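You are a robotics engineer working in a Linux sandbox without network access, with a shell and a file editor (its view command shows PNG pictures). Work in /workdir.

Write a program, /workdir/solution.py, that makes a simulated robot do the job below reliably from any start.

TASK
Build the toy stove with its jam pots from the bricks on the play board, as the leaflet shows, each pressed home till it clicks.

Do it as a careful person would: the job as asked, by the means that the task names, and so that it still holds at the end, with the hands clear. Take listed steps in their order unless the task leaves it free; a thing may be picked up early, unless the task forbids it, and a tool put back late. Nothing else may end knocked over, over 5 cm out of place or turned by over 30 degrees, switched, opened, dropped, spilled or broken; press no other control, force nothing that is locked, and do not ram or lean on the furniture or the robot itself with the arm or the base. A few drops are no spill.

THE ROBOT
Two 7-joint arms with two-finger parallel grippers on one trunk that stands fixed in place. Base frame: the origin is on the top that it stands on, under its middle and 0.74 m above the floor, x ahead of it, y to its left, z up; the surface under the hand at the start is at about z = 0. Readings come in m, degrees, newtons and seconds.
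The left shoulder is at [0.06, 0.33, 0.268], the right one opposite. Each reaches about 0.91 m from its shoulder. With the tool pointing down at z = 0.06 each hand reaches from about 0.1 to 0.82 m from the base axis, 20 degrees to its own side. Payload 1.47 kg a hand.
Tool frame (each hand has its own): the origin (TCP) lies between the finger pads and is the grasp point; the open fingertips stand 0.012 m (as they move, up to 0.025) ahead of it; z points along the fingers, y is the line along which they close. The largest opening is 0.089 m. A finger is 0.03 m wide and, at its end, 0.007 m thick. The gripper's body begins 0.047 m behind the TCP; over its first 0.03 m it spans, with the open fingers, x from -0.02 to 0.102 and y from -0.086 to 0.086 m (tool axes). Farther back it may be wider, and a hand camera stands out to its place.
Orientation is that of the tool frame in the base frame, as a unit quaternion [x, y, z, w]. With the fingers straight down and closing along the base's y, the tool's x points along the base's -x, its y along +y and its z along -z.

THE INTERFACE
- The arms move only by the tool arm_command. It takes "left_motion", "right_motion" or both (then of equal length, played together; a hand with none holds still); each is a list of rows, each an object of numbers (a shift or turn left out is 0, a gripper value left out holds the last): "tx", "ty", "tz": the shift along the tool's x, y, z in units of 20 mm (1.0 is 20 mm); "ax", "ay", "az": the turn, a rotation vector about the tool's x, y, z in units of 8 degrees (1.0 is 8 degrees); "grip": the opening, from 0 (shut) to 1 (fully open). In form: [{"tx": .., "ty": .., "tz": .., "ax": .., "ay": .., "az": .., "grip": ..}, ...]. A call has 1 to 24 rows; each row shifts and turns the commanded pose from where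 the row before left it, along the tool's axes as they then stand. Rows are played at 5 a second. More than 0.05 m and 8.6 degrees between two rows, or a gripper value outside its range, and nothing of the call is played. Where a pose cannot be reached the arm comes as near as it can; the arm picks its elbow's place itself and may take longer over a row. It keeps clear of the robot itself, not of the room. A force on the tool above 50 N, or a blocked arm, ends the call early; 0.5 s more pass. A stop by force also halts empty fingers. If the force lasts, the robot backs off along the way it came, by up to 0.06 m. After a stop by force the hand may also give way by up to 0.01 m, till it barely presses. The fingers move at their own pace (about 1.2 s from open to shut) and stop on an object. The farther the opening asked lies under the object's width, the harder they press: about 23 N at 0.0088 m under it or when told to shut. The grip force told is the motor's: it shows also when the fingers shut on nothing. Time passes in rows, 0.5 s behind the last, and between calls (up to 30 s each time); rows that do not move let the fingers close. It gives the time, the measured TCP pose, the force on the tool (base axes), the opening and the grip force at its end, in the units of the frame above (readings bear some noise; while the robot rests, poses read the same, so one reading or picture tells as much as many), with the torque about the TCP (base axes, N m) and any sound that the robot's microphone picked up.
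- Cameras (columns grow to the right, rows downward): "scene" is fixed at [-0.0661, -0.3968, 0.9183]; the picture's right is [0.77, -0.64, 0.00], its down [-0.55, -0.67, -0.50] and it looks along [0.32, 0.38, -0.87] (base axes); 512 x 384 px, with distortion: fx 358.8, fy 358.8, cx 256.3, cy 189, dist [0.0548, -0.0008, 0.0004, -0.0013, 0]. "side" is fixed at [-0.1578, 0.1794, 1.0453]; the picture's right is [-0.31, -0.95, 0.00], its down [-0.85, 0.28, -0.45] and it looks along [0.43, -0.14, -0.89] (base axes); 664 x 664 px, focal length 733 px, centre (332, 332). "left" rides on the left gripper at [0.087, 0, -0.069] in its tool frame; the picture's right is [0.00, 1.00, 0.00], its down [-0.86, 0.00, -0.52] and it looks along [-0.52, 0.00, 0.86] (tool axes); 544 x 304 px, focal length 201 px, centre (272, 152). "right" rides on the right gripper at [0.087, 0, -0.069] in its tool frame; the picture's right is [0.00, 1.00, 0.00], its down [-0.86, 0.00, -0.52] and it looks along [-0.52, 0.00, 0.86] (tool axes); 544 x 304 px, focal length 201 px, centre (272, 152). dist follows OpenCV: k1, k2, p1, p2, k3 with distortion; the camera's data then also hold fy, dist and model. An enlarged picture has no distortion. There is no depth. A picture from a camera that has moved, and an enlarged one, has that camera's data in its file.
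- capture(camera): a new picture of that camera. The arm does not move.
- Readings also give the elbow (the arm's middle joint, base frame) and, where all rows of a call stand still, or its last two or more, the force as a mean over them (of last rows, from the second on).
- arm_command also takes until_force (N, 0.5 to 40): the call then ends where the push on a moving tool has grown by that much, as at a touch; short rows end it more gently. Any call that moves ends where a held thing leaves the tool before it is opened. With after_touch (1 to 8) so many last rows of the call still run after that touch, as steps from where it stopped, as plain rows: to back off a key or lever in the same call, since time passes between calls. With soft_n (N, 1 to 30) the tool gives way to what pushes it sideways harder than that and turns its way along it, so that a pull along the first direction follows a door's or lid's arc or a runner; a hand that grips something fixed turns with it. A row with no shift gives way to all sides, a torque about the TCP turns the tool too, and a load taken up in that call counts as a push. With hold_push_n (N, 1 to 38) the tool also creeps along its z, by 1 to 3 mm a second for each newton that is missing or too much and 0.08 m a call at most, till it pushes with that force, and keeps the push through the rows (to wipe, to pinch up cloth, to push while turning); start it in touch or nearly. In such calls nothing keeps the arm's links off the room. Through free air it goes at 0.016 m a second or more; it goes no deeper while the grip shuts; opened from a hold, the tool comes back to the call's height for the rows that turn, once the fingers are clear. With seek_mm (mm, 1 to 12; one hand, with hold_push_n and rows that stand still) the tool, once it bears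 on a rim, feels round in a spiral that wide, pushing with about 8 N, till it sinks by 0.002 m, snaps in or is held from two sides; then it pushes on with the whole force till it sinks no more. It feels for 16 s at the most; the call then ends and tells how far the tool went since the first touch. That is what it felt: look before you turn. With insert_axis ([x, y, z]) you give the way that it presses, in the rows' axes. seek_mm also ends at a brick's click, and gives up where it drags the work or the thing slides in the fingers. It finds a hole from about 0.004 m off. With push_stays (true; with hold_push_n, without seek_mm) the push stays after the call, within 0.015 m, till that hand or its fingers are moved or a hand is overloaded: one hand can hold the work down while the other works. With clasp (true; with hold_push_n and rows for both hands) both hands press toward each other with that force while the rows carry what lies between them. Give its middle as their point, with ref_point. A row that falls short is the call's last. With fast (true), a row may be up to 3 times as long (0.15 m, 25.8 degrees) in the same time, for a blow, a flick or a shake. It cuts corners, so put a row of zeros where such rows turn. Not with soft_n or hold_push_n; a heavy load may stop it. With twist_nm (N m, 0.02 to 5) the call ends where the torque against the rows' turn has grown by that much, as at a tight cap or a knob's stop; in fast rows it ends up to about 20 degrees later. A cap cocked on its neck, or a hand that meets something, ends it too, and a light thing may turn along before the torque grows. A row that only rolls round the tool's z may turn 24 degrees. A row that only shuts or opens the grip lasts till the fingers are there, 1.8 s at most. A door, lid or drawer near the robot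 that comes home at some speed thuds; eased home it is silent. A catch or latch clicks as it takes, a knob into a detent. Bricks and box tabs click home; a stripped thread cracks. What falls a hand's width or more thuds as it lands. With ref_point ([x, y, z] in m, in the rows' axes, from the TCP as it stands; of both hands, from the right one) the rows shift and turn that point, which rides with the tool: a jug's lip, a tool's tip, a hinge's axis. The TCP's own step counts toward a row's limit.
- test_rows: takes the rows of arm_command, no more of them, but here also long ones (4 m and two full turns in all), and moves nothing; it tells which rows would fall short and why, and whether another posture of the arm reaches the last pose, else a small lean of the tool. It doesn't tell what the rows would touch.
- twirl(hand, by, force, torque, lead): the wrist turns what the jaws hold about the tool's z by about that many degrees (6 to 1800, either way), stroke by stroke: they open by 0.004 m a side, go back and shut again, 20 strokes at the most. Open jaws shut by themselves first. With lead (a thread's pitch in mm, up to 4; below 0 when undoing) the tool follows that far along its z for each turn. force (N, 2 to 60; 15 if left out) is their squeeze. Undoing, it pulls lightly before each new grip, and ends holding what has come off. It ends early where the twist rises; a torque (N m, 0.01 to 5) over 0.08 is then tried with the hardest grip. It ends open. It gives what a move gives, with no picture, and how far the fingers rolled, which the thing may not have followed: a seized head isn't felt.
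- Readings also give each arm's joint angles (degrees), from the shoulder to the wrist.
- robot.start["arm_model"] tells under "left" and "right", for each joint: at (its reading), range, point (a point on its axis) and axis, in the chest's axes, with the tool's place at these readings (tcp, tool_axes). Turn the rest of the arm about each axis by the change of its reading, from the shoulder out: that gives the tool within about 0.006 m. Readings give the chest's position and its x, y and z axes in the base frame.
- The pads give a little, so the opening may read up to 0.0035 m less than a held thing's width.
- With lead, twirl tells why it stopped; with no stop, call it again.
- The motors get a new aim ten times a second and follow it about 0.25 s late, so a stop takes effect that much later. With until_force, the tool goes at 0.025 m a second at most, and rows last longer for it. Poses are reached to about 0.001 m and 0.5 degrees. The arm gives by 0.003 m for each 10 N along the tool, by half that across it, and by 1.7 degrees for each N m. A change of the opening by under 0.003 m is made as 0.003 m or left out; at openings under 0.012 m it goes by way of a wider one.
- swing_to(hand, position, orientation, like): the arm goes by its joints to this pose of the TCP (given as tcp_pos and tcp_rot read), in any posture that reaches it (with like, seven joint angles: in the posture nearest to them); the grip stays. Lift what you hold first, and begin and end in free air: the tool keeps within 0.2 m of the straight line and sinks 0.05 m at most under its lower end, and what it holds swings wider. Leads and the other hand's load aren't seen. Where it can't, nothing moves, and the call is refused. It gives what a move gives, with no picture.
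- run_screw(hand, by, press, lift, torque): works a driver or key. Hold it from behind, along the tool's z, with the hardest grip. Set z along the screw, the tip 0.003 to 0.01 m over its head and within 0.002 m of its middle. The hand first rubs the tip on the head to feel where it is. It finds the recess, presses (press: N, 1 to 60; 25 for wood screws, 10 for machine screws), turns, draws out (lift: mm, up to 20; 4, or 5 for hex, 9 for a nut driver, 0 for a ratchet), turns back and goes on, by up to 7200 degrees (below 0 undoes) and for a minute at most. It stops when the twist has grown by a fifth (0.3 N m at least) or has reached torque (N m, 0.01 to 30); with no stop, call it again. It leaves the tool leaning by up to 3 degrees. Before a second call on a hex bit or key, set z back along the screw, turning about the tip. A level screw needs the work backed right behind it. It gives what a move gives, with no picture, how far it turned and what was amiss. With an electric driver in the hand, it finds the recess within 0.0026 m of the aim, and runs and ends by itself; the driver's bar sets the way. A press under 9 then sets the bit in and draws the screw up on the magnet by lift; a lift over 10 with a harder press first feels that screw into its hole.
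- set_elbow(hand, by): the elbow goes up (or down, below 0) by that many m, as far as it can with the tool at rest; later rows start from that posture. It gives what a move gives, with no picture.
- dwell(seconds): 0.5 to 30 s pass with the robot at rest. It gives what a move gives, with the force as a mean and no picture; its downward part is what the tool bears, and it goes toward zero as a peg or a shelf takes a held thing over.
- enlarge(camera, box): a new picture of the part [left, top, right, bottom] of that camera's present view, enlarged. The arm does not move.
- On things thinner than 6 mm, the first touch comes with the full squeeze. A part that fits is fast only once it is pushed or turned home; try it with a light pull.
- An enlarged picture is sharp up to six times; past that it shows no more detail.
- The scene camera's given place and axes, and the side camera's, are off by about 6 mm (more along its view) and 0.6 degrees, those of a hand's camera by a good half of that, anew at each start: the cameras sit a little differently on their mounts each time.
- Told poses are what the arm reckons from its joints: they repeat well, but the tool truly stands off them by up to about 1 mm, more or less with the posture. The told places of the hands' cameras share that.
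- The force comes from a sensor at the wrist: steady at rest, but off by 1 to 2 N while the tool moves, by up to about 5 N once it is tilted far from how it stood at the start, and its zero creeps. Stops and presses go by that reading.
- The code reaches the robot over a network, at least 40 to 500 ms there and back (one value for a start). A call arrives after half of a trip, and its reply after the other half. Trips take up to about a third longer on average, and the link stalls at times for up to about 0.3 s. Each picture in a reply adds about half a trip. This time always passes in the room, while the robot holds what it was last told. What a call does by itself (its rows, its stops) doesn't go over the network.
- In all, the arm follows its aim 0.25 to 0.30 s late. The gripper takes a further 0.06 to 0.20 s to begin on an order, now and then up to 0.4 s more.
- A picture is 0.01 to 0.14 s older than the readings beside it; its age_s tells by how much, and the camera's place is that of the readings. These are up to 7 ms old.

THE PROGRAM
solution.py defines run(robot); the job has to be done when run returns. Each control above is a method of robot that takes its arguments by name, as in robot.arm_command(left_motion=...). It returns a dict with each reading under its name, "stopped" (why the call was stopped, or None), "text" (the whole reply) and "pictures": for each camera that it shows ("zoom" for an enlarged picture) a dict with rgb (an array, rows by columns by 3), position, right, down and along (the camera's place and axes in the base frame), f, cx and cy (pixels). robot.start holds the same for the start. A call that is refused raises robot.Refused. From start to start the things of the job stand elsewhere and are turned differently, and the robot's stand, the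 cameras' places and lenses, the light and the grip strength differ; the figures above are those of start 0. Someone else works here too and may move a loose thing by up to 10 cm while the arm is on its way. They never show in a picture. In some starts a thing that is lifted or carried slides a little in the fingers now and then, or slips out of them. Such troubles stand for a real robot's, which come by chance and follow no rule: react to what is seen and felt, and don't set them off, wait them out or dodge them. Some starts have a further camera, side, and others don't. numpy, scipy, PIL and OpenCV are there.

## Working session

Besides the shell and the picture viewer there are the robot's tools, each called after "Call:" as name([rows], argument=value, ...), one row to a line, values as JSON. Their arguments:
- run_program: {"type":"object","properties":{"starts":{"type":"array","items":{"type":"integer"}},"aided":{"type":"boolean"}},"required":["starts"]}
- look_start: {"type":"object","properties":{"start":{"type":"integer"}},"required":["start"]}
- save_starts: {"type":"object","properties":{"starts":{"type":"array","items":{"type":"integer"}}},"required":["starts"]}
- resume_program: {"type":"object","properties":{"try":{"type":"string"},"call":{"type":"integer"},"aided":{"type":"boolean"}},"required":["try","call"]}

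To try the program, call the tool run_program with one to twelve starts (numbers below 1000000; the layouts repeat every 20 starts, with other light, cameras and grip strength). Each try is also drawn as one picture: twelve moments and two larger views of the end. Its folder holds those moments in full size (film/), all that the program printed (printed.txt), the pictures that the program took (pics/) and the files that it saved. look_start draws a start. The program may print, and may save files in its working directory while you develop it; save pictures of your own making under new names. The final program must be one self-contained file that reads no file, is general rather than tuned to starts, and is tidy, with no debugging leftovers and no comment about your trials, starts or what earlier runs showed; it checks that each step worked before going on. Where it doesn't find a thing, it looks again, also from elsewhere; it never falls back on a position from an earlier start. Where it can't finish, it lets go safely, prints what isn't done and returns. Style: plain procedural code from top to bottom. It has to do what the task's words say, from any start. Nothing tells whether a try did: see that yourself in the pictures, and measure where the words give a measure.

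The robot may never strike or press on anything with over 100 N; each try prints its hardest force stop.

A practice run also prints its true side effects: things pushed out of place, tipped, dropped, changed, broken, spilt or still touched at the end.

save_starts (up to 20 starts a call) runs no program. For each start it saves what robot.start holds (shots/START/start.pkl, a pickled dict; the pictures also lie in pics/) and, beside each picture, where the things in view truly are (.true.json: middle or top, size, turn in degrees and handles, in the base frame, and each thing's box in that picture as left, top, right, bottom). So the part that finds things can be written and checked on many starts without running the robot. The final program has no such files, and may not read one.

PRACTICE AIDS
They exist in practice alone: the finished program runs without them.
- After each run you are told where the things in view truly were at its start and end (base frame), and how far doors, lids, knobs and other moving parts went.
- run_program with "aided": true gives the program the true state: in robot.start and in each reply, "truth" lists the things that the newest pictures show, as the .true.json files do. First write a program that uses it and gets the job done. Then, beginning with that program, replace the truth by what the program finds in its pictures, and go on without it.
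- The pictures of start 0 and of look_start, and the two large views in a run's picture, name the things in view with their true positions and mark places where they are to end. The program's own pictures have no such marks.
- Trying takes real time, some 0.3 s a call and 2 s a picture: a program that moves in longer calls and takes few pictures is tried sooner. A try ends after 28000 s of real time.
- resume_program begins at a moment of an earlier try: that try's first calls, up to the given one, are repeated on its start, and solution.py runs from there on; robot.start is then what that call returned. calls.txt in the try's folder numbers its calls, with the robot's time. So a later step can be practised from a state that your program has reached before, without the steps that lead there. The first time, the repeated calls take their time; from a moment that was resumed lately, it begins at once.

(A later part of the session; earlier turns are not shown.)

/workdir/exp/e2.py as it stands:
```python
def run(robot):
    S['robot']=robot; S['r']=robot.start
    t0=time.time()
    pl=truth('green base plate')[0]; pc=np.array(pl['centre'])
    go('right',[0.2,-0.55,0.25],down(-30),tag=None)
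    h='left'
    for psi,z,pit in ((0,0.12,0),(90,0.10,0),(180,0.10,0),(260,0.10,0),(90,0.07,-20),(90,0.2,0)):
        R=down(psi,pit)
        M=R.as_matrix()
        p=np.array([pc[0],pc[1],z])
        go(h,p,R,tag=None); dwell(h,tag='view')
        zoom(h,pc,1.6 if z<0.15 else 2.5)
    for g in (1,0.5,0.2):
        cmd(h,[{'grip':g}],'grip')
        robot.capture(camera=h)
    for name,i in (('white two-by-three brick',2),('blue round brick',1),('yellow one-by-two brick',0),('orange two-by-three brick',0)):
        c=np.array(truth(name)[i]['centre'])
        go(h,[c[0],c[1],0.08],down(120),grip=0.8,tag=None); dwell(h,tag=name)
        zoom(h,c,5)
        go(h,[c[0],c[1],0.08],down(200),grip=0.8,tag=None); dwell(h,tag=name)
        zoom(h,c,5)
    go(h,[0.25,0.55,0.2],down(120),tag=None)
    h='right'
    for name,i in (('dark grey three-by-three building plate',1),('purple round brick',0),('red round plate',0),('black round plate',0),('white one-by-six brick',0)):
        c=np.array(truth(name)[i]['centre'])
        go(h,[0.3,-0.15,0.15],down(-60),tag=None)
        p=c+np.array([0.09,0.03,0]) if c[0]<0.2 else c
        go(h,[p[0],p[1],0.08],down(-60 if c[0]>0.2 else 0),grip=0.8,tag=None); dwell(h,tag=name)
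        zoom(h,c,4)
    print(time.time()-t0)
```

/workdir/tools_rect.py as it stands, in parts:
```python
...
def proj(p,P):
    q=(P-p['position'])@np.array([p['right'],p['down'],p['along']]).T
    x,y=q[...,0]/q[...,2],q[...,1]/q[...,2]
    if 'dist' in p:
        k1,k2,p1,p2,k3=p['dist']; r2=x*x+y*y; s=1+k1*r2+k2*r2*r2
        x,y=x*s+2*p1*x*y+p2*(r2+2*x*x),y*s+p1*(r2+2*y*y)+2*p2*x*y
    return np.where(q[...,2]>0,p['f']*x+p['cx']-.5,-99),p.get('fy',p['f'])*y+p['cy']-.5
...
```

View /workdir/v/a.png

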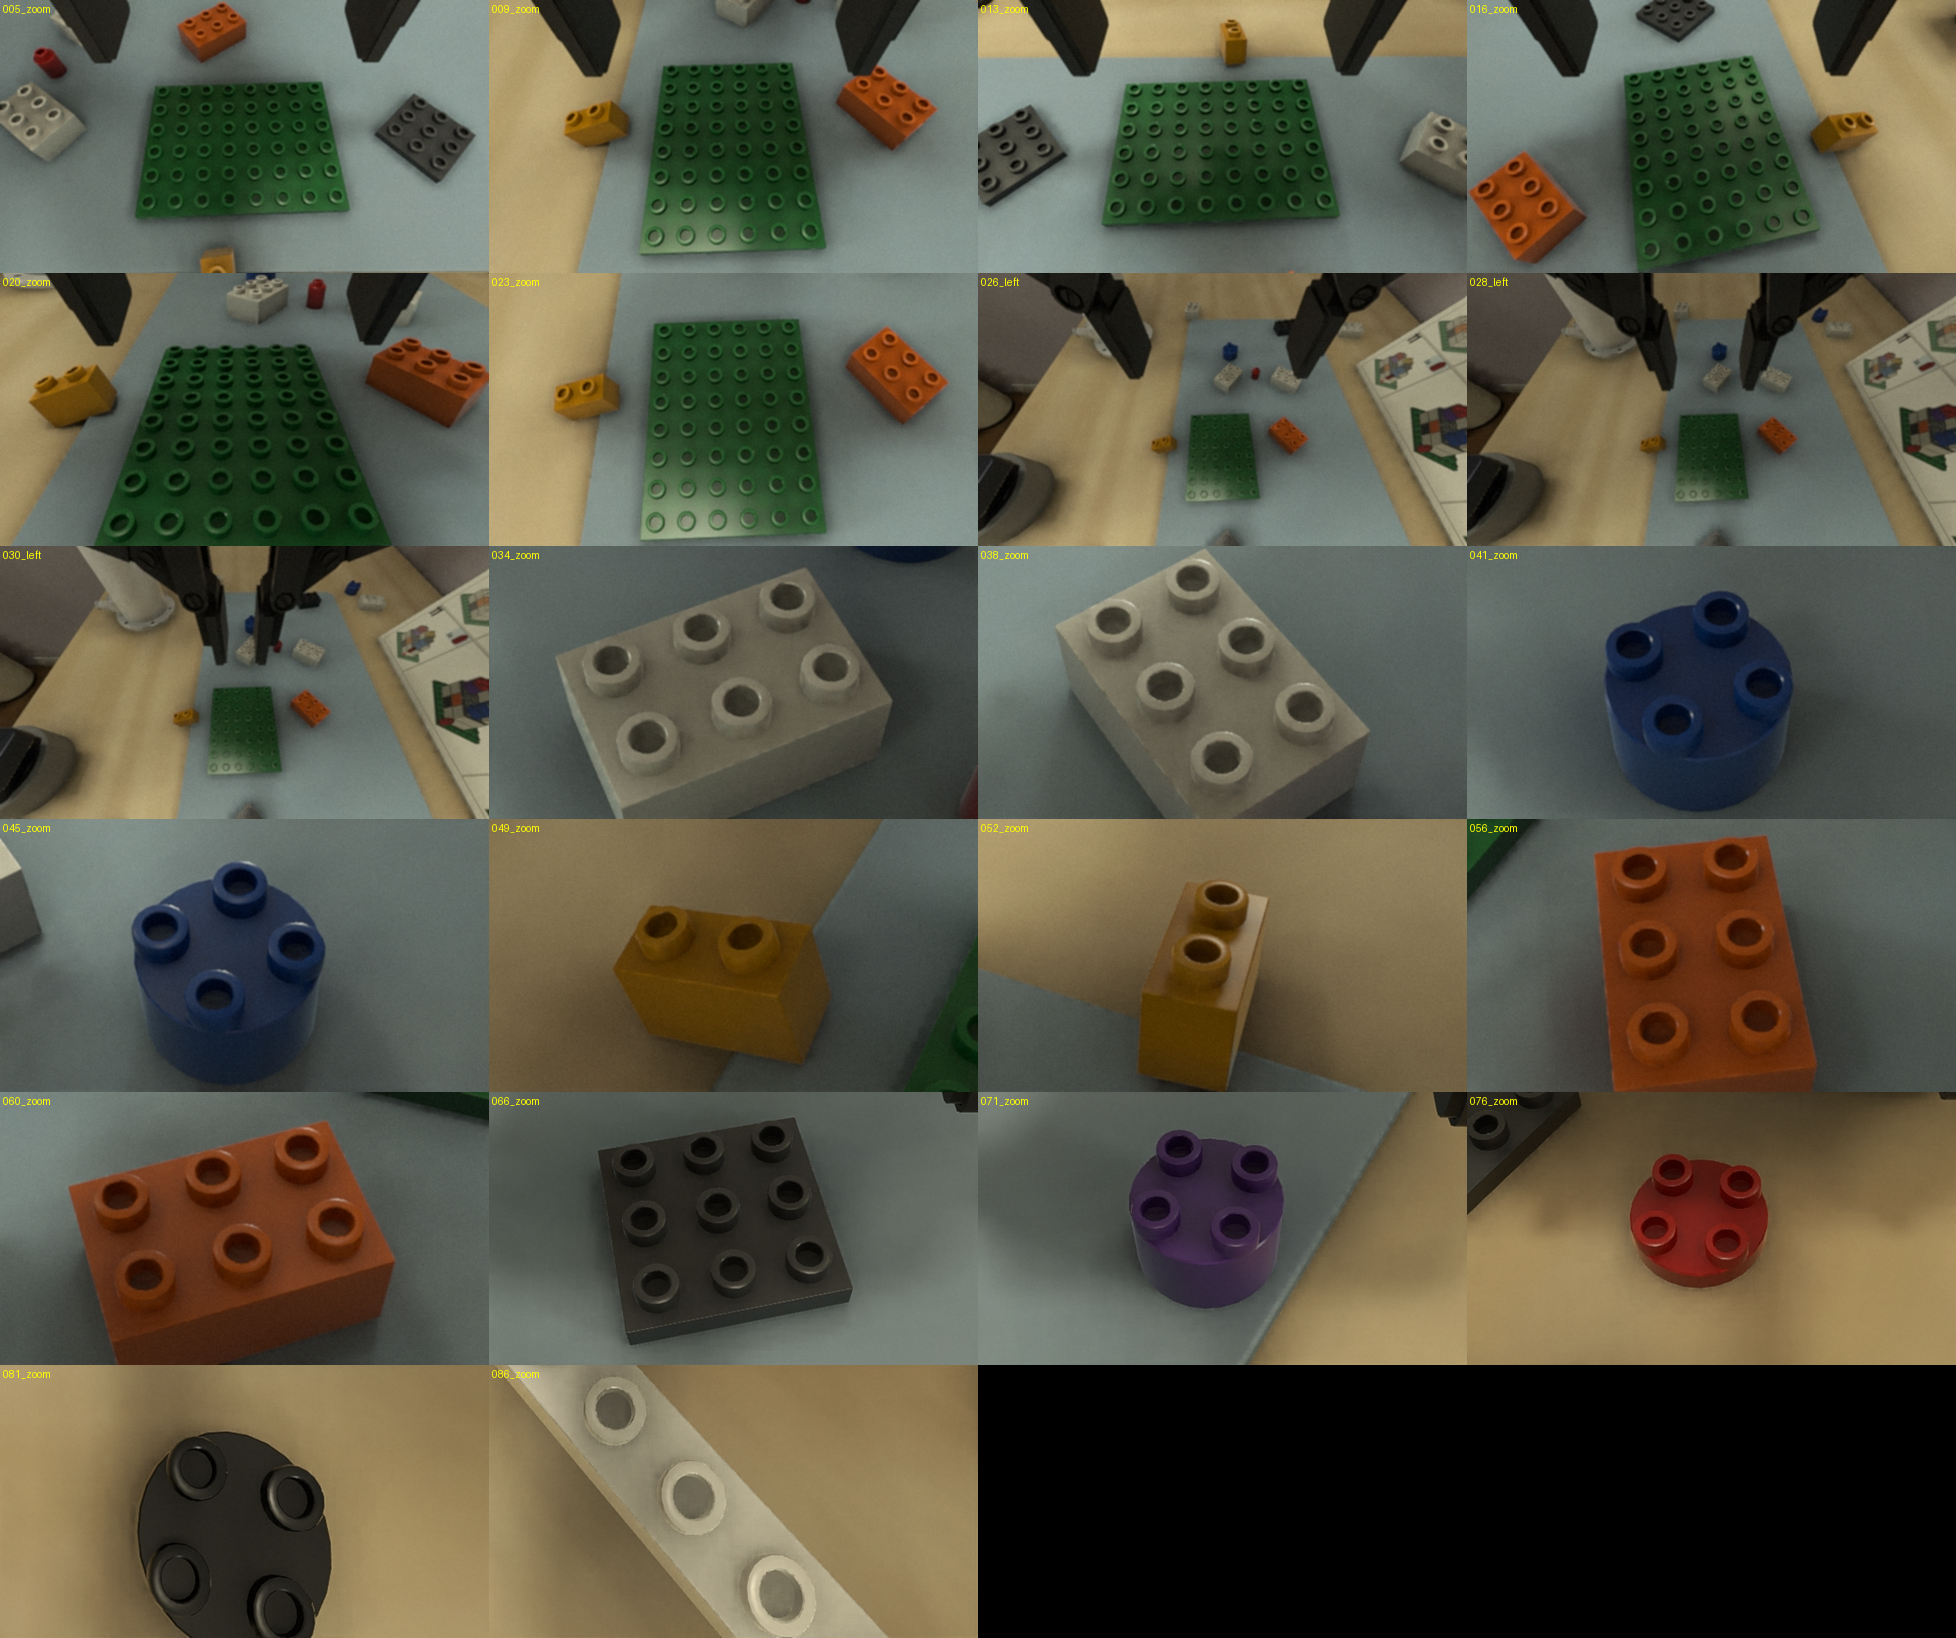

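```bash
cd /workdir; mkdir -p src; cat > src/a_model.py <<'EOF'
"""Build the toy stove with its jam pots from the loose bricks around the play board."""
import cv2
import numpy as np
from scipy import ndimage
from scipy.optimize import least_squares
from scipy.spatial.transform import Rotation

# ---------------------------------------------------------------- the bricks and the leaflet

PITCH, TALL, FLAT = 0.016, 0.0192, 0.0064
STUD_R, HOLE_R, STUD_H, PLAY = 0.0048, 0.0031, 0.0036, 0.0001
BOARD = 0.006

# shape: studs along its x, studs along its y, height of the body, round or not
SHAPES = {
    "base plate": (8, 6, FLAT, False),
    "2x3 brick": (3, 2, TALL, False),
    "3x3 plate": (3, 3, FLAT, False),
    "1x6 brick": (6, 1, TALL, False),
    "1x2 brick": (2, 1, TALL, False),
    "round brick": (2, 2, TALL, True),
    "round plate": (2, 2, FLAT, True),
    "small round brick": (1, 1, TALL, True),
}

# ---------------------------------------------------------------- poses, as 4 x 4 matrices


def pose(position=(0, 0, 0), turn=(0, 0, 0)):
    """The pose with this position and this rotation vector (radians)."""
    T = np.eye(4)
    T[:3, :3] = cv2.Rodrigues(np.array(turn, float))[0]
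    T[:3, 3] = position
    return T


def spin(axis, degrees):
    return pose(turn=np.eye(3)["xyz".index(axis)] * np.radians(degrees))


def inverse(T):
    out = np.eye(4)
    out[:3, :3] = T[:3, :3].T
    out[:3, 3] = -T[:3, :3].T @ T[:3, 3]
    return out


def apply(T, points):
    return np.asarray(points) @ T[:3, :3].T + T[:3, 3]


def turn_of(T):
    return Rotation.from_matrix(T[:3, :3]).as_rotvec()


def norm(v):
    return np.linalg.norm(v, axis=-1)


def wrap(degrees, period=360):
    return (degrees + period / 2) % period - period / 2


def heading(v):
    return np.degrees(np.arctan2(v[1], v[0]))


def tilt_of(T):
    return np.degrees(np.arccos(np.clip(T[2, 2], -1, 1)))


# ---------------------------------------------------------------- edge models
# A solid is (pose of its middle, half sizes, round or not). A brick's origin is the middle of its foot.


def half_size(shape):
    nx, ny, height, _ = SHAPES[shape]
    return np.array([nx * PITCH / 2 - PLAY, ny * PITCH / 2 - PLAY, height / 2])


def stud_places(shape):
    nx, ny, height, _ = SHAPES[shape]
    return [np.array([(i - (nx - 1) / 2) * PITCH, (j - (ny - 1) / 2) * PITCH, height])
            for i in range(nx) for j in range(ny)]


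def body_solid(shape, T):
    half = half_size(shape)
    return T @ pose((0, 0, half[2])), half, SHAPES[shape][3]


def solids_of(shape, T):
    stud = np.array([STUD_R, STUD_R, STUD_H / 2])
    return [body_solid(shape, T)] + [(T @ pose(p + (0, 0, STUD_H / 2)), stud, True) for p in stud_places(shape)]


def line_samples(a, b, step):
    a, b = np.array(a, float), np.array(b, float)
    count = max(2, int(norm(b - a) / step))
    points = a + (b - a) * ((np.arange(count) + 0.5) / count)[:, None]
    return np.hstack([points, np.tile((b - a) / norm(b - a), (count, 1))])


def circle_samples(centre, radius, step):
    count = max(12, 4 * int(np.pi * radius / step / 2))
    angle = (np.arange(count) + 0.5) * 2 * np.pi / count
    c, s, zero = np.cos(angle), np.sin(angle), np.zeros(count)
    return np.hstack([np.asarray(centre) + radius * np.stack([c, s, zero], 1), np.stack([-s, c, zero], 1)])


def edges_of(shape, eye, step):
    """Rows of (point, direction, class) on a brick's edges as seen from eye, all in the brick's axes."""
    a, b, _ = half_size(shape)
    height = SHAPES[shape][2]
    parts = []
    if SHAPES[shape][3]:
        parts += [(circle_samples((0, 0, height), a, step), 0), (circle_samples((0, 0, 0), a, step), 1)]
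        if norm(eye[:2]) > 1.05 * a:
            for side in (-1, 1):
                angle = np.arctan2(eye[1], eye[0]) + side * np.arccos(a / norm(eye[:2]))
                x, y = a * np.cos(angle), a * np.sin(angle)
                parts.append((line_samples((x, y, 0), (x, y, height), step), 2))
    else:
        corners = [(a, b), (-a, b), (-a, -b), (a, -b)]
        for p, q in zip(corners, corners[1:] + corners[:1]):
            parts += [(line_samples((*p, height), (*q, height), step), 0), (line_samples((*p, 0), (*q, 0), step), 1),
                      (line_samples((*p, 0), (*p, height), step), 2)]
    for p in stud_places(shape):
        top = p + (0, 0, STUD_H)
        parts += [(circle_samples(top, STUD_R, step), 3), (circle_samples(top, HOLE_R, step), 4),
                  (circle_samples(p, STUD_R, step), 5)]
    return np.vstack([np.column_stack([rows, np.full(len(rows), kind)]) for rows, kind in parts])


def hidden(points, eye, solids, skin=0.00015):
    """Which points cannot be seen from eye."""
    out = np.zeros(len(points), bool)
    for T, half, is_round in solids:
        start = (points - T[:3, 3]) @ T[:3, :3]
        way = (eye - points) @ T[:3, :3] + 1e-12
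        half = half - skin
        t1, t2 = (-half - start) / way, (half - start) / way
        enter, leave = np.minimum(t1, t2), np.maximum(t1, t2)
        if is_round:
            a = way[:, 0] ** 2 + way[:, 1] ** 2
            b = start[:, 0] * way[:, 0] + start[:, 1] * way[:, 1]
            root = np.sqrt(np.maximum(b * b - a * (start[:, 0] ** 2 + start[:, 1] ** 2 - half[0] ** 2), 0))
            enter[:, 0], leave[:, 0] = (-b - root) / a, (-b + root) / a
        out |= np.maximum(enter.max(1), 0) < np.minimum(leave.min(1), 1)
    return out


def visible_edges(parts, T, eye, blockers, step):
    """The edge samples, in the model's axes, that show when a model of (shape, pose) parts stands at T."""
    eye = apply(inverse(T), eye)
    rows, solids = [], [(inverse(T) @ B, half, is_round) for B, half, is_round in blockers]
    for shape, P in parts:
        own = edges_of(shape, apply(inverse(P), eye), step)
        rows.append(np.hstack([apply(P, own[:, :3]), own[:, 3:6] @ P[:3, :3].T, own[:, 6:]]))
        solids += solids_of(shape, P)
    rows = np.vstack(rows)
    for solid in sorted(solids, key=lambda solid: -solid[1].prod()):
        rows = rows[~hidden(rows[:, :3], eye, [solid])]
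    return rows
EOF
cat > src/b_fit.py <<'EOF'


# ---------------------------------------------------------------- fitting models to pictures


def camera_pose(picture):
    T = np.eye(4)
    T[:3, :3] = Rotation.from_matrix(np.array([picture[k] for k in ("right", "down", "along")]).T).as_matrix()
    T[:3, 3] = picture["position"]
    return T


def make_view(picture, correction=np.eye(4)):
    """A picture with its camera's corrected pose, its gradients and its field of edge directions."""
    told = camera_pose(picture)
    rgb = np.asarray(picture["rgb"], np.float32)
    smooth = cv2.GaussianBlur(np.sqrt(rgb + 6), (0, 0), 0.9)
    gx, gy = cv2.Scharr(smooth, cv2.CV_32F, 1, 0) / 32, cv2.Scharr(smooth, cv2.CV_32F, 0, 1) / 32
    xx, yy, xy = (gx * gx).sum(2), (gy * gy).sum(2), (gx * gy).sum(2)
    grain = float(np.sqrt(np.percentile(xx + yy, 35))) + 0.004
    scale = (xx + yy) * 0.5 + 0.5 * cv2.GaussianBlur(xx + yy, (0, 0), 2.0) + (2.5 * grain) ** 2
    field = np.dstack([(xx - yy) / scale, 2 * xy / scale])
    return {"T": told @ correction, "told": told, "rgb": rgb, "gx": gx, "gy": gy, "grain": grain, "field": field,
            "f": picture["f"], "centre": np.array([picture["cx"], picture["cy"]]) - 0.5,
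            "size": np.array(rgb.shape[1::-1])}


def project(view, points):
    q = apply(inverse(view["T"]), points)
    return view["f"] * q[..., :2] / np.maximum(q[..., 2:], 1e-3) + view["centre"]


def in_picture(view, pixels, border=0):
    return ((pixels > border) & (pixels < view["size"] - 1 - border)).all(-1)


def on_level(view, pixels, z):
    """Where the rays through these pixels come down to height z."""
    flat = (np.asarray(pixels, float) - view["centre"]) / view["f"]
    rays = np.concatenate([flat, np.ones(flat.shape[:-1] + (1,))], -1) @ view["T"][:3, :3].T
    return view["T"][:3, 3] + rays * (z - view["T"][2, 3]) / np.minimum(rays[..., 2:], -1e-3)


def pixel_size(view, point):
    return apply(inverse(view["T"]), point)[2] / view["f"]


def sample(image, pixels):
    pixels = np.asarray(pixels, np.float32)
    return cv2.remap(image, pixels[..., 0], pixels[..., 1], cv2.INTER_LINEAR, borderMode=cv2.BORDER_CONSTANT)


def project_edges(view, rows, T):
    """Pixels of the edge samples and the edges' normals in the picture."""
    pixels = project(view, apply(T, rows[:, :3]))
    along = project(view, apply(T, rows[:, :3] + 1e-4 * rows[:, 3:6])) - pixels
    along /= norm(along)[:, None] + 1e-12
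    return pixels, np.stack([-along[:, 1], along[:, 0]], 1)


def slide_search(view, rows, T, reach):
    """The best match of the edges when shifted by up to reach (m) across the view: its score and pose."""
    if len(rows) < 8:
        return 0.0, T
    pixels, normals = project_edges(view, rows, T)
    middle = apply(T, rows[:, :3].mean(0))
    size = pixel_size(view, middle)
    keep = in_picture(view, pixels, -reach / size)
    if keep.sum() < 8:
        return 0.0, T
    cells, (nx, ny) = np.round(pixels[keep]).astype(int), normals[keep].T
    low, span = cells.min(0), int(reach / size) + 1
    width, height = cells.max(0) - low + 1
    template = np.zeros((height, width, 2), np.float32)
    np.add.at(template, (cells[:, 1] - low[1], cells[:, 0] - low[0]), np.stack([nx * nx - ny * ny, 2 * nx * ny], 1))
    shift = np.array([[1, 0, span - low[0]], [0, 1, span - low[1]]], float)
    window = cv2.warpAffine(view["field"], shift, (width + 2 * span, height + 2 * span), flags=cv2.INTER_NEAREST)
    scores = cv2.GaussianBlur(cv2.matchTemplate(window, template, cv2.TM_CCORR), (0, 0), max(0.7, 0.0003 / size))
    _, best, _, place = cv2.minMaxLoc(scores)
    moved = on_level(view, project(view, middle) + np.array(place) - span, middle[2])
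    return best / keep.sum(), pose(moved - middle) @ T


def edge_offsets(view, pixels, normals, reach):
    """How far along its normal the picture's edge lies from each sample, and how clear that edge is (0 to 1)."""
    steps = np.arange(-np.ceil(2 * reach) - 1, np.ceil(2 * reach) + 2) / 2
    spots = pixels[:, None] + steps[None, :, None] * normals[:, None]
    gx, gy = sample(view["gx"], spots), sample(view["gy"], spots)
    nx, ny = normals[:, None, :1], normals[:, None, 1:]
    across, along = norm(gx * nx + gy * ny), norm(gy * nx - gx * ny)
    before, here, after = across[:, :-2], across[:, 1:-1], across[:, 2:]
    peaks = (here >= before) & (here > after) & (here > 1.5 * along[:, 1:-1])
    merit = peaks * np.sqrt(here) * np.exp(-(steps[1:-1] / reach) ** 2)
    pick = np.arange(len(pixels)), merit.argmax(1)
    bend = np.minimum(before[pick] - 2 * here[pick] + after[pick], -1e-9)
    offsets = steps[1:-1][pick[1]] + np.clip(0.25 * (before[pick] - after[pick]) / bend, -0.5, 0.5)
    clear = here[pick] ** 2 / (here[pick] ** 2 + (3 * view["grain"]) ** 2)
    return offsets, clear * peaks[pick] * in_picture(view, pixels, 3)


def refine(views, parts, T, blockers=(), prior=None, reach=0.0012):
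    """Fit a model's pose to the edges in the views. prior is (pose, spread of shift and turn in the model's axes).
    Gives the pose and the share of the model's edges that the pictures bear out."""
    anchor, spread = prior or (T, (0.02, 0.02, 0.02, 0.5, 0.5, 0.5))
    stiff = 1 / np.array(spread) ** 2
    for stage in (1.0, 0.6, 0.35):
        models = []
        for view in views:
            size = pixel_size(view, T[:3, 3])
            step = float(np.clip(3 * size, 0.0008, 0.002))
            models.append((view, visible_edges(parts, T, view["T"][:3, 3], blockers, step), size))
        for _ in range(4):
            off = inverse(T) @ anchor
            A, b = np.diag(stiff), stiff * np.concatenate([off[:3, 3], turn_of(off)])
            good, count = 0.0, 1e-9
            for view, rows, size in models:
                if len(rows) == 0:
                    continue
                window = max(stage * reach / size, 1.5)
                pixels, normals = project_edges(view, rows, T)
                offsets, clear = edge_offsets(view, pixels, normals, window)
                M = inverse(view["T"]) @ T
                q = apply(M, rows[:, :3])
                pull = np.column_stack([normals, -(normals * q[:, :2]).sum(1) / q[:, 2]]) * view["f"] / q[:, 2:]
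                pull = pull @ M[:3, :3]
                J = np.hstack([pull, np.cross(rows[:, :3], pull)])
                weight = clear / (1 + (2.5 * offsets / window) ** 2) * (size / 0.0006) ** 2
                A += J.T @ (weight[:, None] * J)
                b += J.T @ (weight * offsets)
                good += (clear * (np.abs(offsets) < max(1.0, 0.0004 / size))).sum()
                count += in_picture(view, pixels, 3).sum()
            change = np.linalg.solve(A, b)
            T = T @ pose(change[:3], change[3:])
    return T, good / count
EOF
cat > dev.py <<'EOF'
import json,glob,numpy as np,cv2,time,sys,re
for _f in sorted(glob.glob('/workdir/src/*.py')): exec(compile(open(_f).read(),_f,'exec'))
def loadpic(f):
    p=json.load(open(f[:-4]+'.json')); p={k:(np.array(v) if isinstance(v,list) else v) for k,v in p.items()}
    p['rgb']=cv2.imread(f)[...,::-1].copy(); return p
def draw(view,parts,T,blockers=(),k=2,img=None,col=(0,255,255)):
    if img is None: img=cv2.resize(np.clip(view['rgb']*1.4,0,255).astype('u1')[...,::-1],None,fx=k,fy=k,interpolation=cv2.INTER_CUBIC)
    rows=visible_edges(parts,T,view['T'][:3,3],blockers,max(0.0008,2*pixel_size(view,T[:3,3])))
    px,_=project_edges(view,rows,T)
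    for p in ((px+0.5)*k-0.5): cv2.circle(img,(int(round(p[0])),int(round(p[1]))),0 if k<2 else 1,col,-1)
    return img
def grid(ims,cols,out='/workdir/v/a.png'):
    h=max(i.shape[0] for i in ims); w=max(i.shape[1] for i in ims)
    W=np.zeros((h*((len(ims)+cols-1)//cols),w*cols,3),'u1')
    for n,i in enumerate(ims): W[h*(n//cols):h*(n//cols)+i.shape[0],w*(n%cols):w*(n%cols)+i.shape[1]]=i
    cv2.imwrite(out,W)
def fmt(T):
    return '%s rv %s'%(np.round(T[:3,3]*1000,2),np.round(Rotation.from_matrix(T[:3,:3]).as_euler('xyz',degrees=True),2))
np.set_printoptions(suppress=True,linewidth=200)
EOF
cat > /tmp/t1.py <<'EOF'
exec(open('/workdir/dev.py').read())
D='/workdir/runs/005_start1/pics/'
cases=[(n,'base plate',(0.278,0.059,0.006),-88) for n in (5,9,13,16,20,23)]+[(34,'2x3 brick',(0.292,0.198,.006),-126),(38,'2x3 brick',(0.292,0.198,.006),-126),(41,'round brick',(0.297,0.267,.006),55),(45,'round brick',(0.297,0.267,.006),55),(56,'2x3 brick',(0.378,0.083,.006),-52),(60,'2x3 brick',(0.378,0.083,.006),-52),(66,'3x3 plate',(0.283,-0.068,.006),42),(71,'round brick',(0.221,-0.16,.006),105),(76,'round plate',(0.259,-0.339,0),108),(81,'round plate',(0.12,-0.166,0),164),(86,'1x6 brick',(0.094,-0.093,0),-137)]
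ims=[];res=[]
for n,shape,p,yaw in cases:
    t=time.time()
    v=make_view(loadpic(D+'%03d_zoom.png'%n)); parts=[(shape,np.eye(4))]
    T=pose(p)@spin('z',yaw)
    best=max((slide_search(v,visible_edges(parts,pose((0,0,dz))@T,v['T'][:3,3],(),0.0015),pose((0,0,dz))@T,0.008) for dz in (-.004,0,.004)),key=lambda r:r[0])
    T,q=refine([v],parts,best[1]); T,q=refine([v],parts,T)
    rows=visible_edges(parts,T,v['T'][:3,3],(),0.0008)
    px,nr=project_edges(v,rows,T); sz=pixel_size(v,T[:3,3]); off,cl=edge_offsets(v,px,nr,max(1.5,0.0005/sz))
    print(n,shape,'%.2f %.2f'%(best[0],q),fmt(T),'grain %.3f'%v['grain'],'t %.2f'%(time.time()-t),[ '%.2f'%(cl[rows[:,6]==k].mean()) for k in range(6)])
    res.append((n,shape,T))
    if n in (9,34,41,66,76,60): ims.append(draw(v,parts,T,k=2))
grid(ims,2)
import pickle; pickle.dump(res,open('/tmp/res1.pkl','wb'))
EOF
python3 /tmp/t1.py
```

```text
5 base plate 0.69 0.67 [276.09  61.97   4.25] rv [ -0.55   0.04 -88.03] grain 0.060 t 0.40 ['0.69', '0.88', '0.81', '0.79', '0.96', '0.73']
9 base plate 0.69 0.68 [275.77  57.5    4.44] rv [ -0.09  -0.46 -88.02] grain 0.062 t 0.39 ['0.90', '0.93', '0.73', '0.76', '0.90', '0.82']
13 base plate 0.64 0.66 [280.09  57.18   4.99] rv [  0.36  -0.16 -88.01] grain 0.066 t 0.37 ['0.75', '0.67', '0.76', '0.68', '0.94', '0.79']
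16 base plate 0.65 0.65 [280.73  60.82   4.55] rv [  0.07   0.4  -88.06] grain 0.069 t 0.46 ['0.89', '0.57', '0.26', '0.66', '0.89', '0.85']
20 base plate 0.61 0.63 [275.8   58.34   4.2 ] rv [  0.01  -0.19 -88.04] grain 0.081 t 0.41 ['0.71', '0.00', '0.00', '0.75', '0.79', '0.85']
23 base plate 0.72 0.68 [275.46  57.2    4.42] rv [ -0.42  -0.45 -87.93] grain 0.059 t 0.36 ['0.92', '0.93', '0.73', '0.81', '0.90', '0.84']
34 2x3 brick 0.52 0.80 [290.85 195.28   4.44] rv [   0.5    -0.38 -125.25] grain 0.058 t 0.13 ['0.90', '0.59', '0.63', '0.80', '0.95', '0.69']
38 2x3 brick 0.51 0.81 [294.77 196.33   4.31] rv [   0.52    0.43 -125.66] grain 0.052 t 0.13 ['0.82', '0.51', '0.50', '0.86', '0.98', '0.71']
41 round brick 0.57 0.81 [295.89 264.81   3.82] rv [-1.05  0.26 55.28] grain 0.053 t 0.09 ['0.84', '0.86', '0.92', '0.78', '0.98', '0.84']
45 round brick 0.59 0.84 [299.09 265.48   3.9 ] rv [-0.5  -0.98 55.44] grain 0.051 t 0.10 ['0.83', '0.83', '0.81', '0.89', '0.98', '0.87']
56 2x3 brick 0.53 0.81 [376.62  81.03   3.41] rv [ -0.    -0.21 -52.04] grain 0.060 t 0.13 ['0.88', '0.00', '0.24', '0.78', '0.97', '0.83']
60 2x3 brick 0.61 0.84 [380.55  81.34   4.09] rv [  0.75  -0.34 -52.02] grain 0.062 t 0.14 ['0.93', '0.62', '0.74', '0.83', '0.95', '0.89']
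66 3x3 plate 0.63 0.90 [286.54 -67.62   9.42] rv [-0.08 -0.16 42.09] grain 0.039 t 0.15 ['0.97', '0.99', '0.89', '0.89', '0.99', '0.91']
71 round brick 0.63 0.88 [ 224.62 -159.57    9.35] rv [ -0.04  -0.45 105.21] grain 0.038 t 0.09 ['0.92', '0.91', '0.96', '0.91', '0.99', '0.89']
76 round plate 0.71 0.91 [ 262.39 -339.42    2.81] rv [  0.46  -0.06 107.83] grain 0.037 t 0.07 ['0.94', '0.92', '0.99', '0.93', '0.99', '0.94']
81 round plate 0.60 0.91 [ 121.02 -163.74    2.78] rv [  2.34  -0.01 163.99] grain 0.033 t 0.10 ['0.79', '0.99', '1.00', '0.89', '0.95', '0.95']
86 1x6 brick 0.41 0.94 [ 94.51 -91.     2.51] rv [  -0.42   -1.1  -137.54] grain 0.034 t 0.18 ['0.41', '0.57', '0.00', '0.46', '0.48', '0.46']
```

View /workdir/v/a.png

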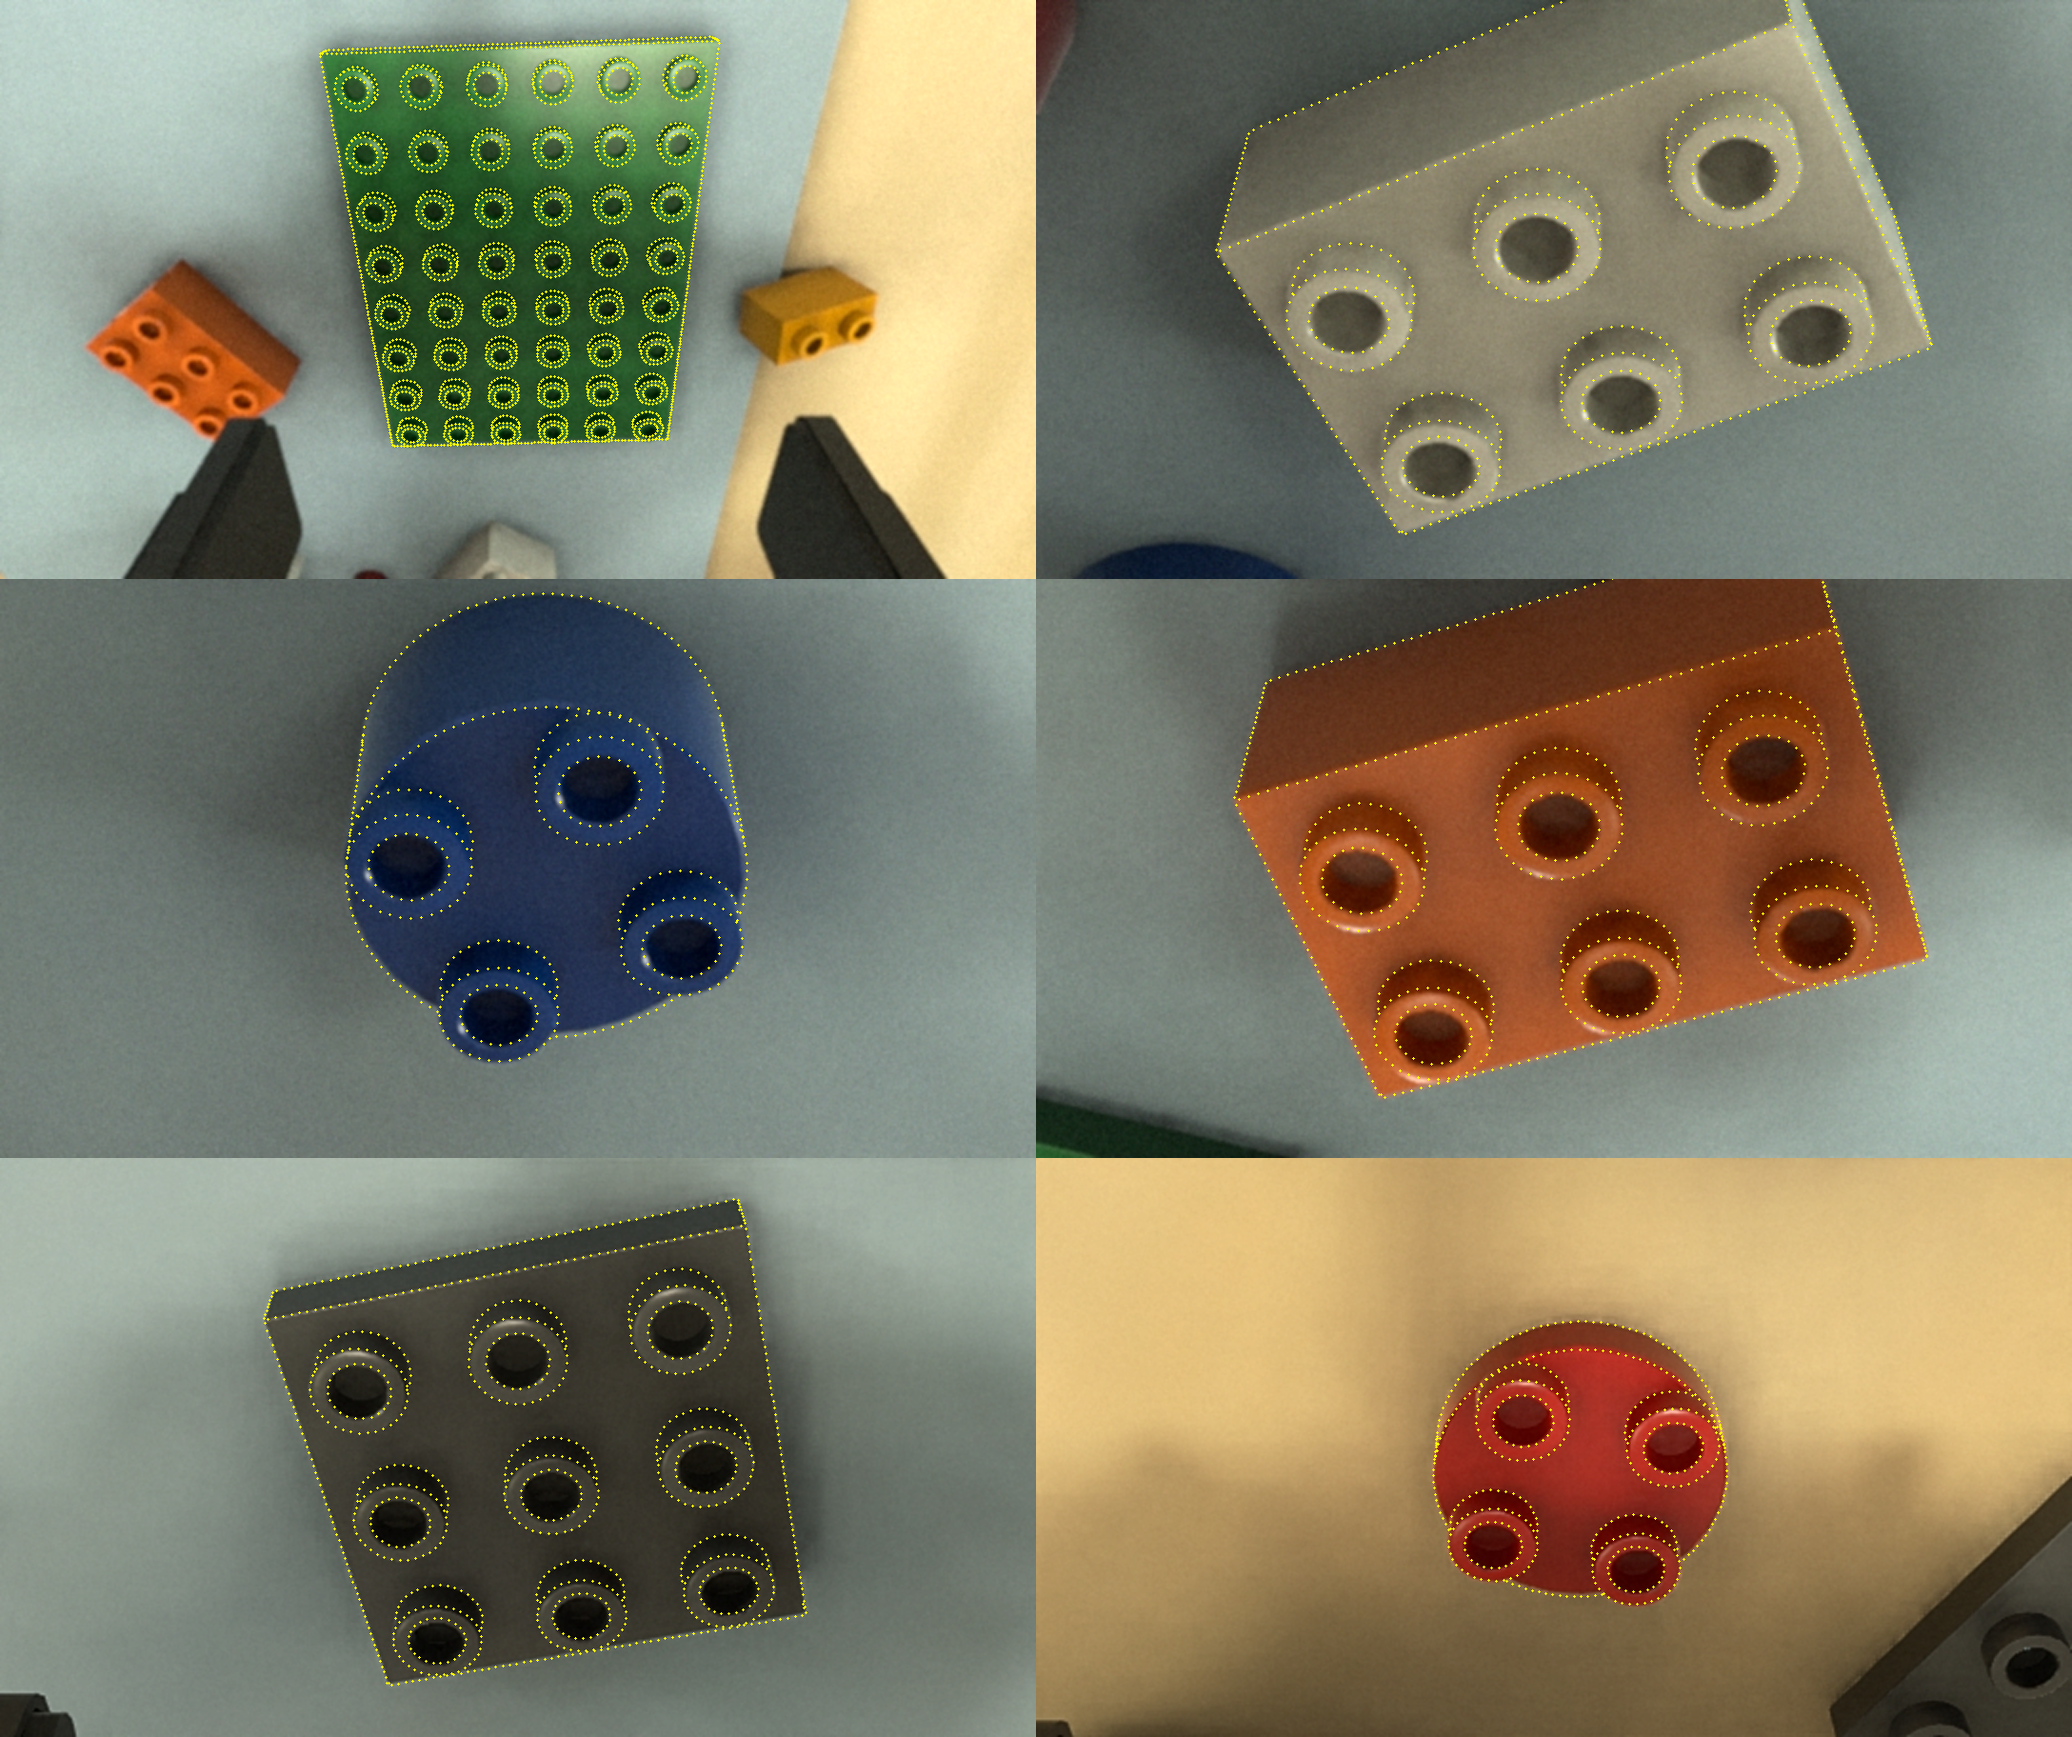

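```bash
cd /workdir; cat > /tmp/t2.py <<'EOF'
exec(open('/workdir/dev.py').read())
import pickle
D='/workdir/runs/005_start1/pics/'
res=pickle.load(open('/tmp/res1.pkl','rb'))
V={n:make_view(loadpic(D+'%03d_zoom.png'%n)) for n,_,_ in res}
base=dict(SHAPES)
def setg(g):
    global STUD_R,HOLE_R,STUD_H,PLAY
    STUD_R,HOLE_R,STUD_H,PLAY=g[:4]*1e-3
    for k,v in base.items(): SHAPES[k]=(v[0],v[1],(g[4] if v[2]>0.01 else g[5])*1e-3,v[3])
def allrows(shape,eye):
    # fixed sample counts
    return edges_of(shape,eye,0.0008)
g=np.array([4.8,3.1,3.6,0.1,19.2,6.4])
import copy
# freeze counts
def line_samples(a,b,step):
    a,b=np.array(a,float),np.array(b,float); count=max(2,int(round(norm(b-a)/0.0064))*8)
    points=a+(b-a)*((np.arange(count)+0.5)/count)[:,None]
    return np.hstack([points,np.tile((b-a)/norm(b-a),(count,1))]) 
def circle_samples(centre,radius,step):
    count=96 if radius>0.01 else 32
    angle=(np.arange(count)+0.5)*2*np.pi/count
    c,s,zero=np.cos(angle),np.sin(angle),np.zeros(count)
    return np.hstack([np.asarray(centre)+radius*np.stack([c,s,zero],1),np.stack([-s,c,zero],1)])
_ls=line_samples
def line_samples(a,b,step):
    a,b=np.array(a,float),np.array(b,float); count=max(2,int((norm(b-a)+0.003)/0.008+0.2)*8)
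    points=a+(b-a)*((np.arange(count)+0.5)/count)[:,None]
    return np.hstack([points,np.tile((b-a)/norm(b-a),(count,1))]) 
use=[r for r in res if r[1]!='base plate']
Ts=[r[2] for r in use]
for it in range(6):
    N=6+6*len(use); A=np.eye(N)*1e-6; b=np.zeros(N); st=[[] for _ in range(6)]
    for i,(n,shape,_) in enumerate(use):
        v=V[n]; setg(g); T=Ts[i]=refine([v],[(shape,np.eye(4))],Ts[i],reach=0.0008)[0]
        eye=apply(inverse(T),v['T'][:3,3]); rows=allrows(shape,eye); keep=~hidden(rows[:,:3],eye,solids_of(shape,np.eye(4)))
        px,nr=project_edges(v,rows[keep],T); sz=pixel_size(v,T[:3,3]); off,cl=edge_offsets(v,px,nr,0.0005/sz)
        J=np.zeros((keep.sum(),N))
        for k in range(6):
            g2=g.copy(); g2[k]+=0.01; setg(g2); r2=allrows(shape,eye)[keep]
            J[:,k]=((project(v,apply(T,r2[:,:3]))-px)*nr).sum(1)/0.01
            d=np.zeros(6); d[k]=1e-5
            J[:,6+6*i+k]=((project(v,apply(T@pose(d[:3],d[3:]),rows[keep][:,:3]))-px)*nr).sum(1)/1e-2
        w=cl/(1+(off*sz/0.00015)**2)
        A+=J.T@(w[:,None]*J); b+=J.T@(w*off)
        for k in range(6): st[k]+=list((off*sz*1e3)[(rows[keep][:,6]==k)&(cl>0.5)])
    d=np.linalg.solve(A,b); g=g+d[:6]
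    print(g.round(3),[round(float(np.median(np.abs(s))),3) for s in st])
setg(g)
for (n,shape,_),T in zip(use,Ts): print(n,shape,fmt(T))
EOF
python3 /tmp/t2.py
```

```text
[ 4.72   2.983  3.941  0.199 18.977  6.214] [0.117, 0.043, 0.064, 0.165, 0.172, 0.114]
[ 4.671  2.927  4.138  0.246 18.853  6.059] [0.089, 0.036, 0.091, 0.1, 0.09, 0.082]
[ 4.652  2.902  4.219  0.252 18.804  6.002] [0.06, 0.037, 0.089, 0.066, 0.057, 0.066]
[ 4.644  2.895  4.25   0.251 18.788  5.978] [0.058, 0.041, 0.091, 0.058, 0.049, 0.066]
[ 4.641  2.893  4.261  0.249 18.782  5.971] [0.058, 0.044, 0.09, 0.056, 0.046, 0.068]
[ 4.64   2.893  4.265  0.249 18.78   5.967] [0.058, 0.043, 0.089, 0.056, 0.046, 0.069]
34 2x3 brick [291.14 194.78   5.63] rv [   0.08   -0.13 -125.44]
38 2x3 brick [295.32 196.63   5.47] rv [   0.13    0.21 -125.48]
41 round brick [296.2  264.32   4.88] rv [-0.32  0.01 55.26]
45 round brick [299.68 265.75   5.09] rv [ 0.06 -0.49 55.26]
56 2x3 brick [377.16  80.15   4.88] rv [  0.04  -0.11 -52.15]
60 2x3 brick [381.03  81.6    5.21] rv [  0.35  -0.05 -52.1 ]
66 3x3 plate [286.24 -67.23  10.22] rv [-0.15 -0.02 42.06]
71 round brick [ 224.3  -159.11   10.22] rv [ -0.11   0.06 105.17]
76 round plate [ 262.07 -338.83    3.86] rv [ -0.01   0.19 108.03]
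81 round plate [ 121.19 -163.09    4.25] rv [ -0.94   0.23 164.04]
86 1x6 brick [ 94.8  -90.46   4.14] rv [  -0.39   -0.17 -137.34]
```

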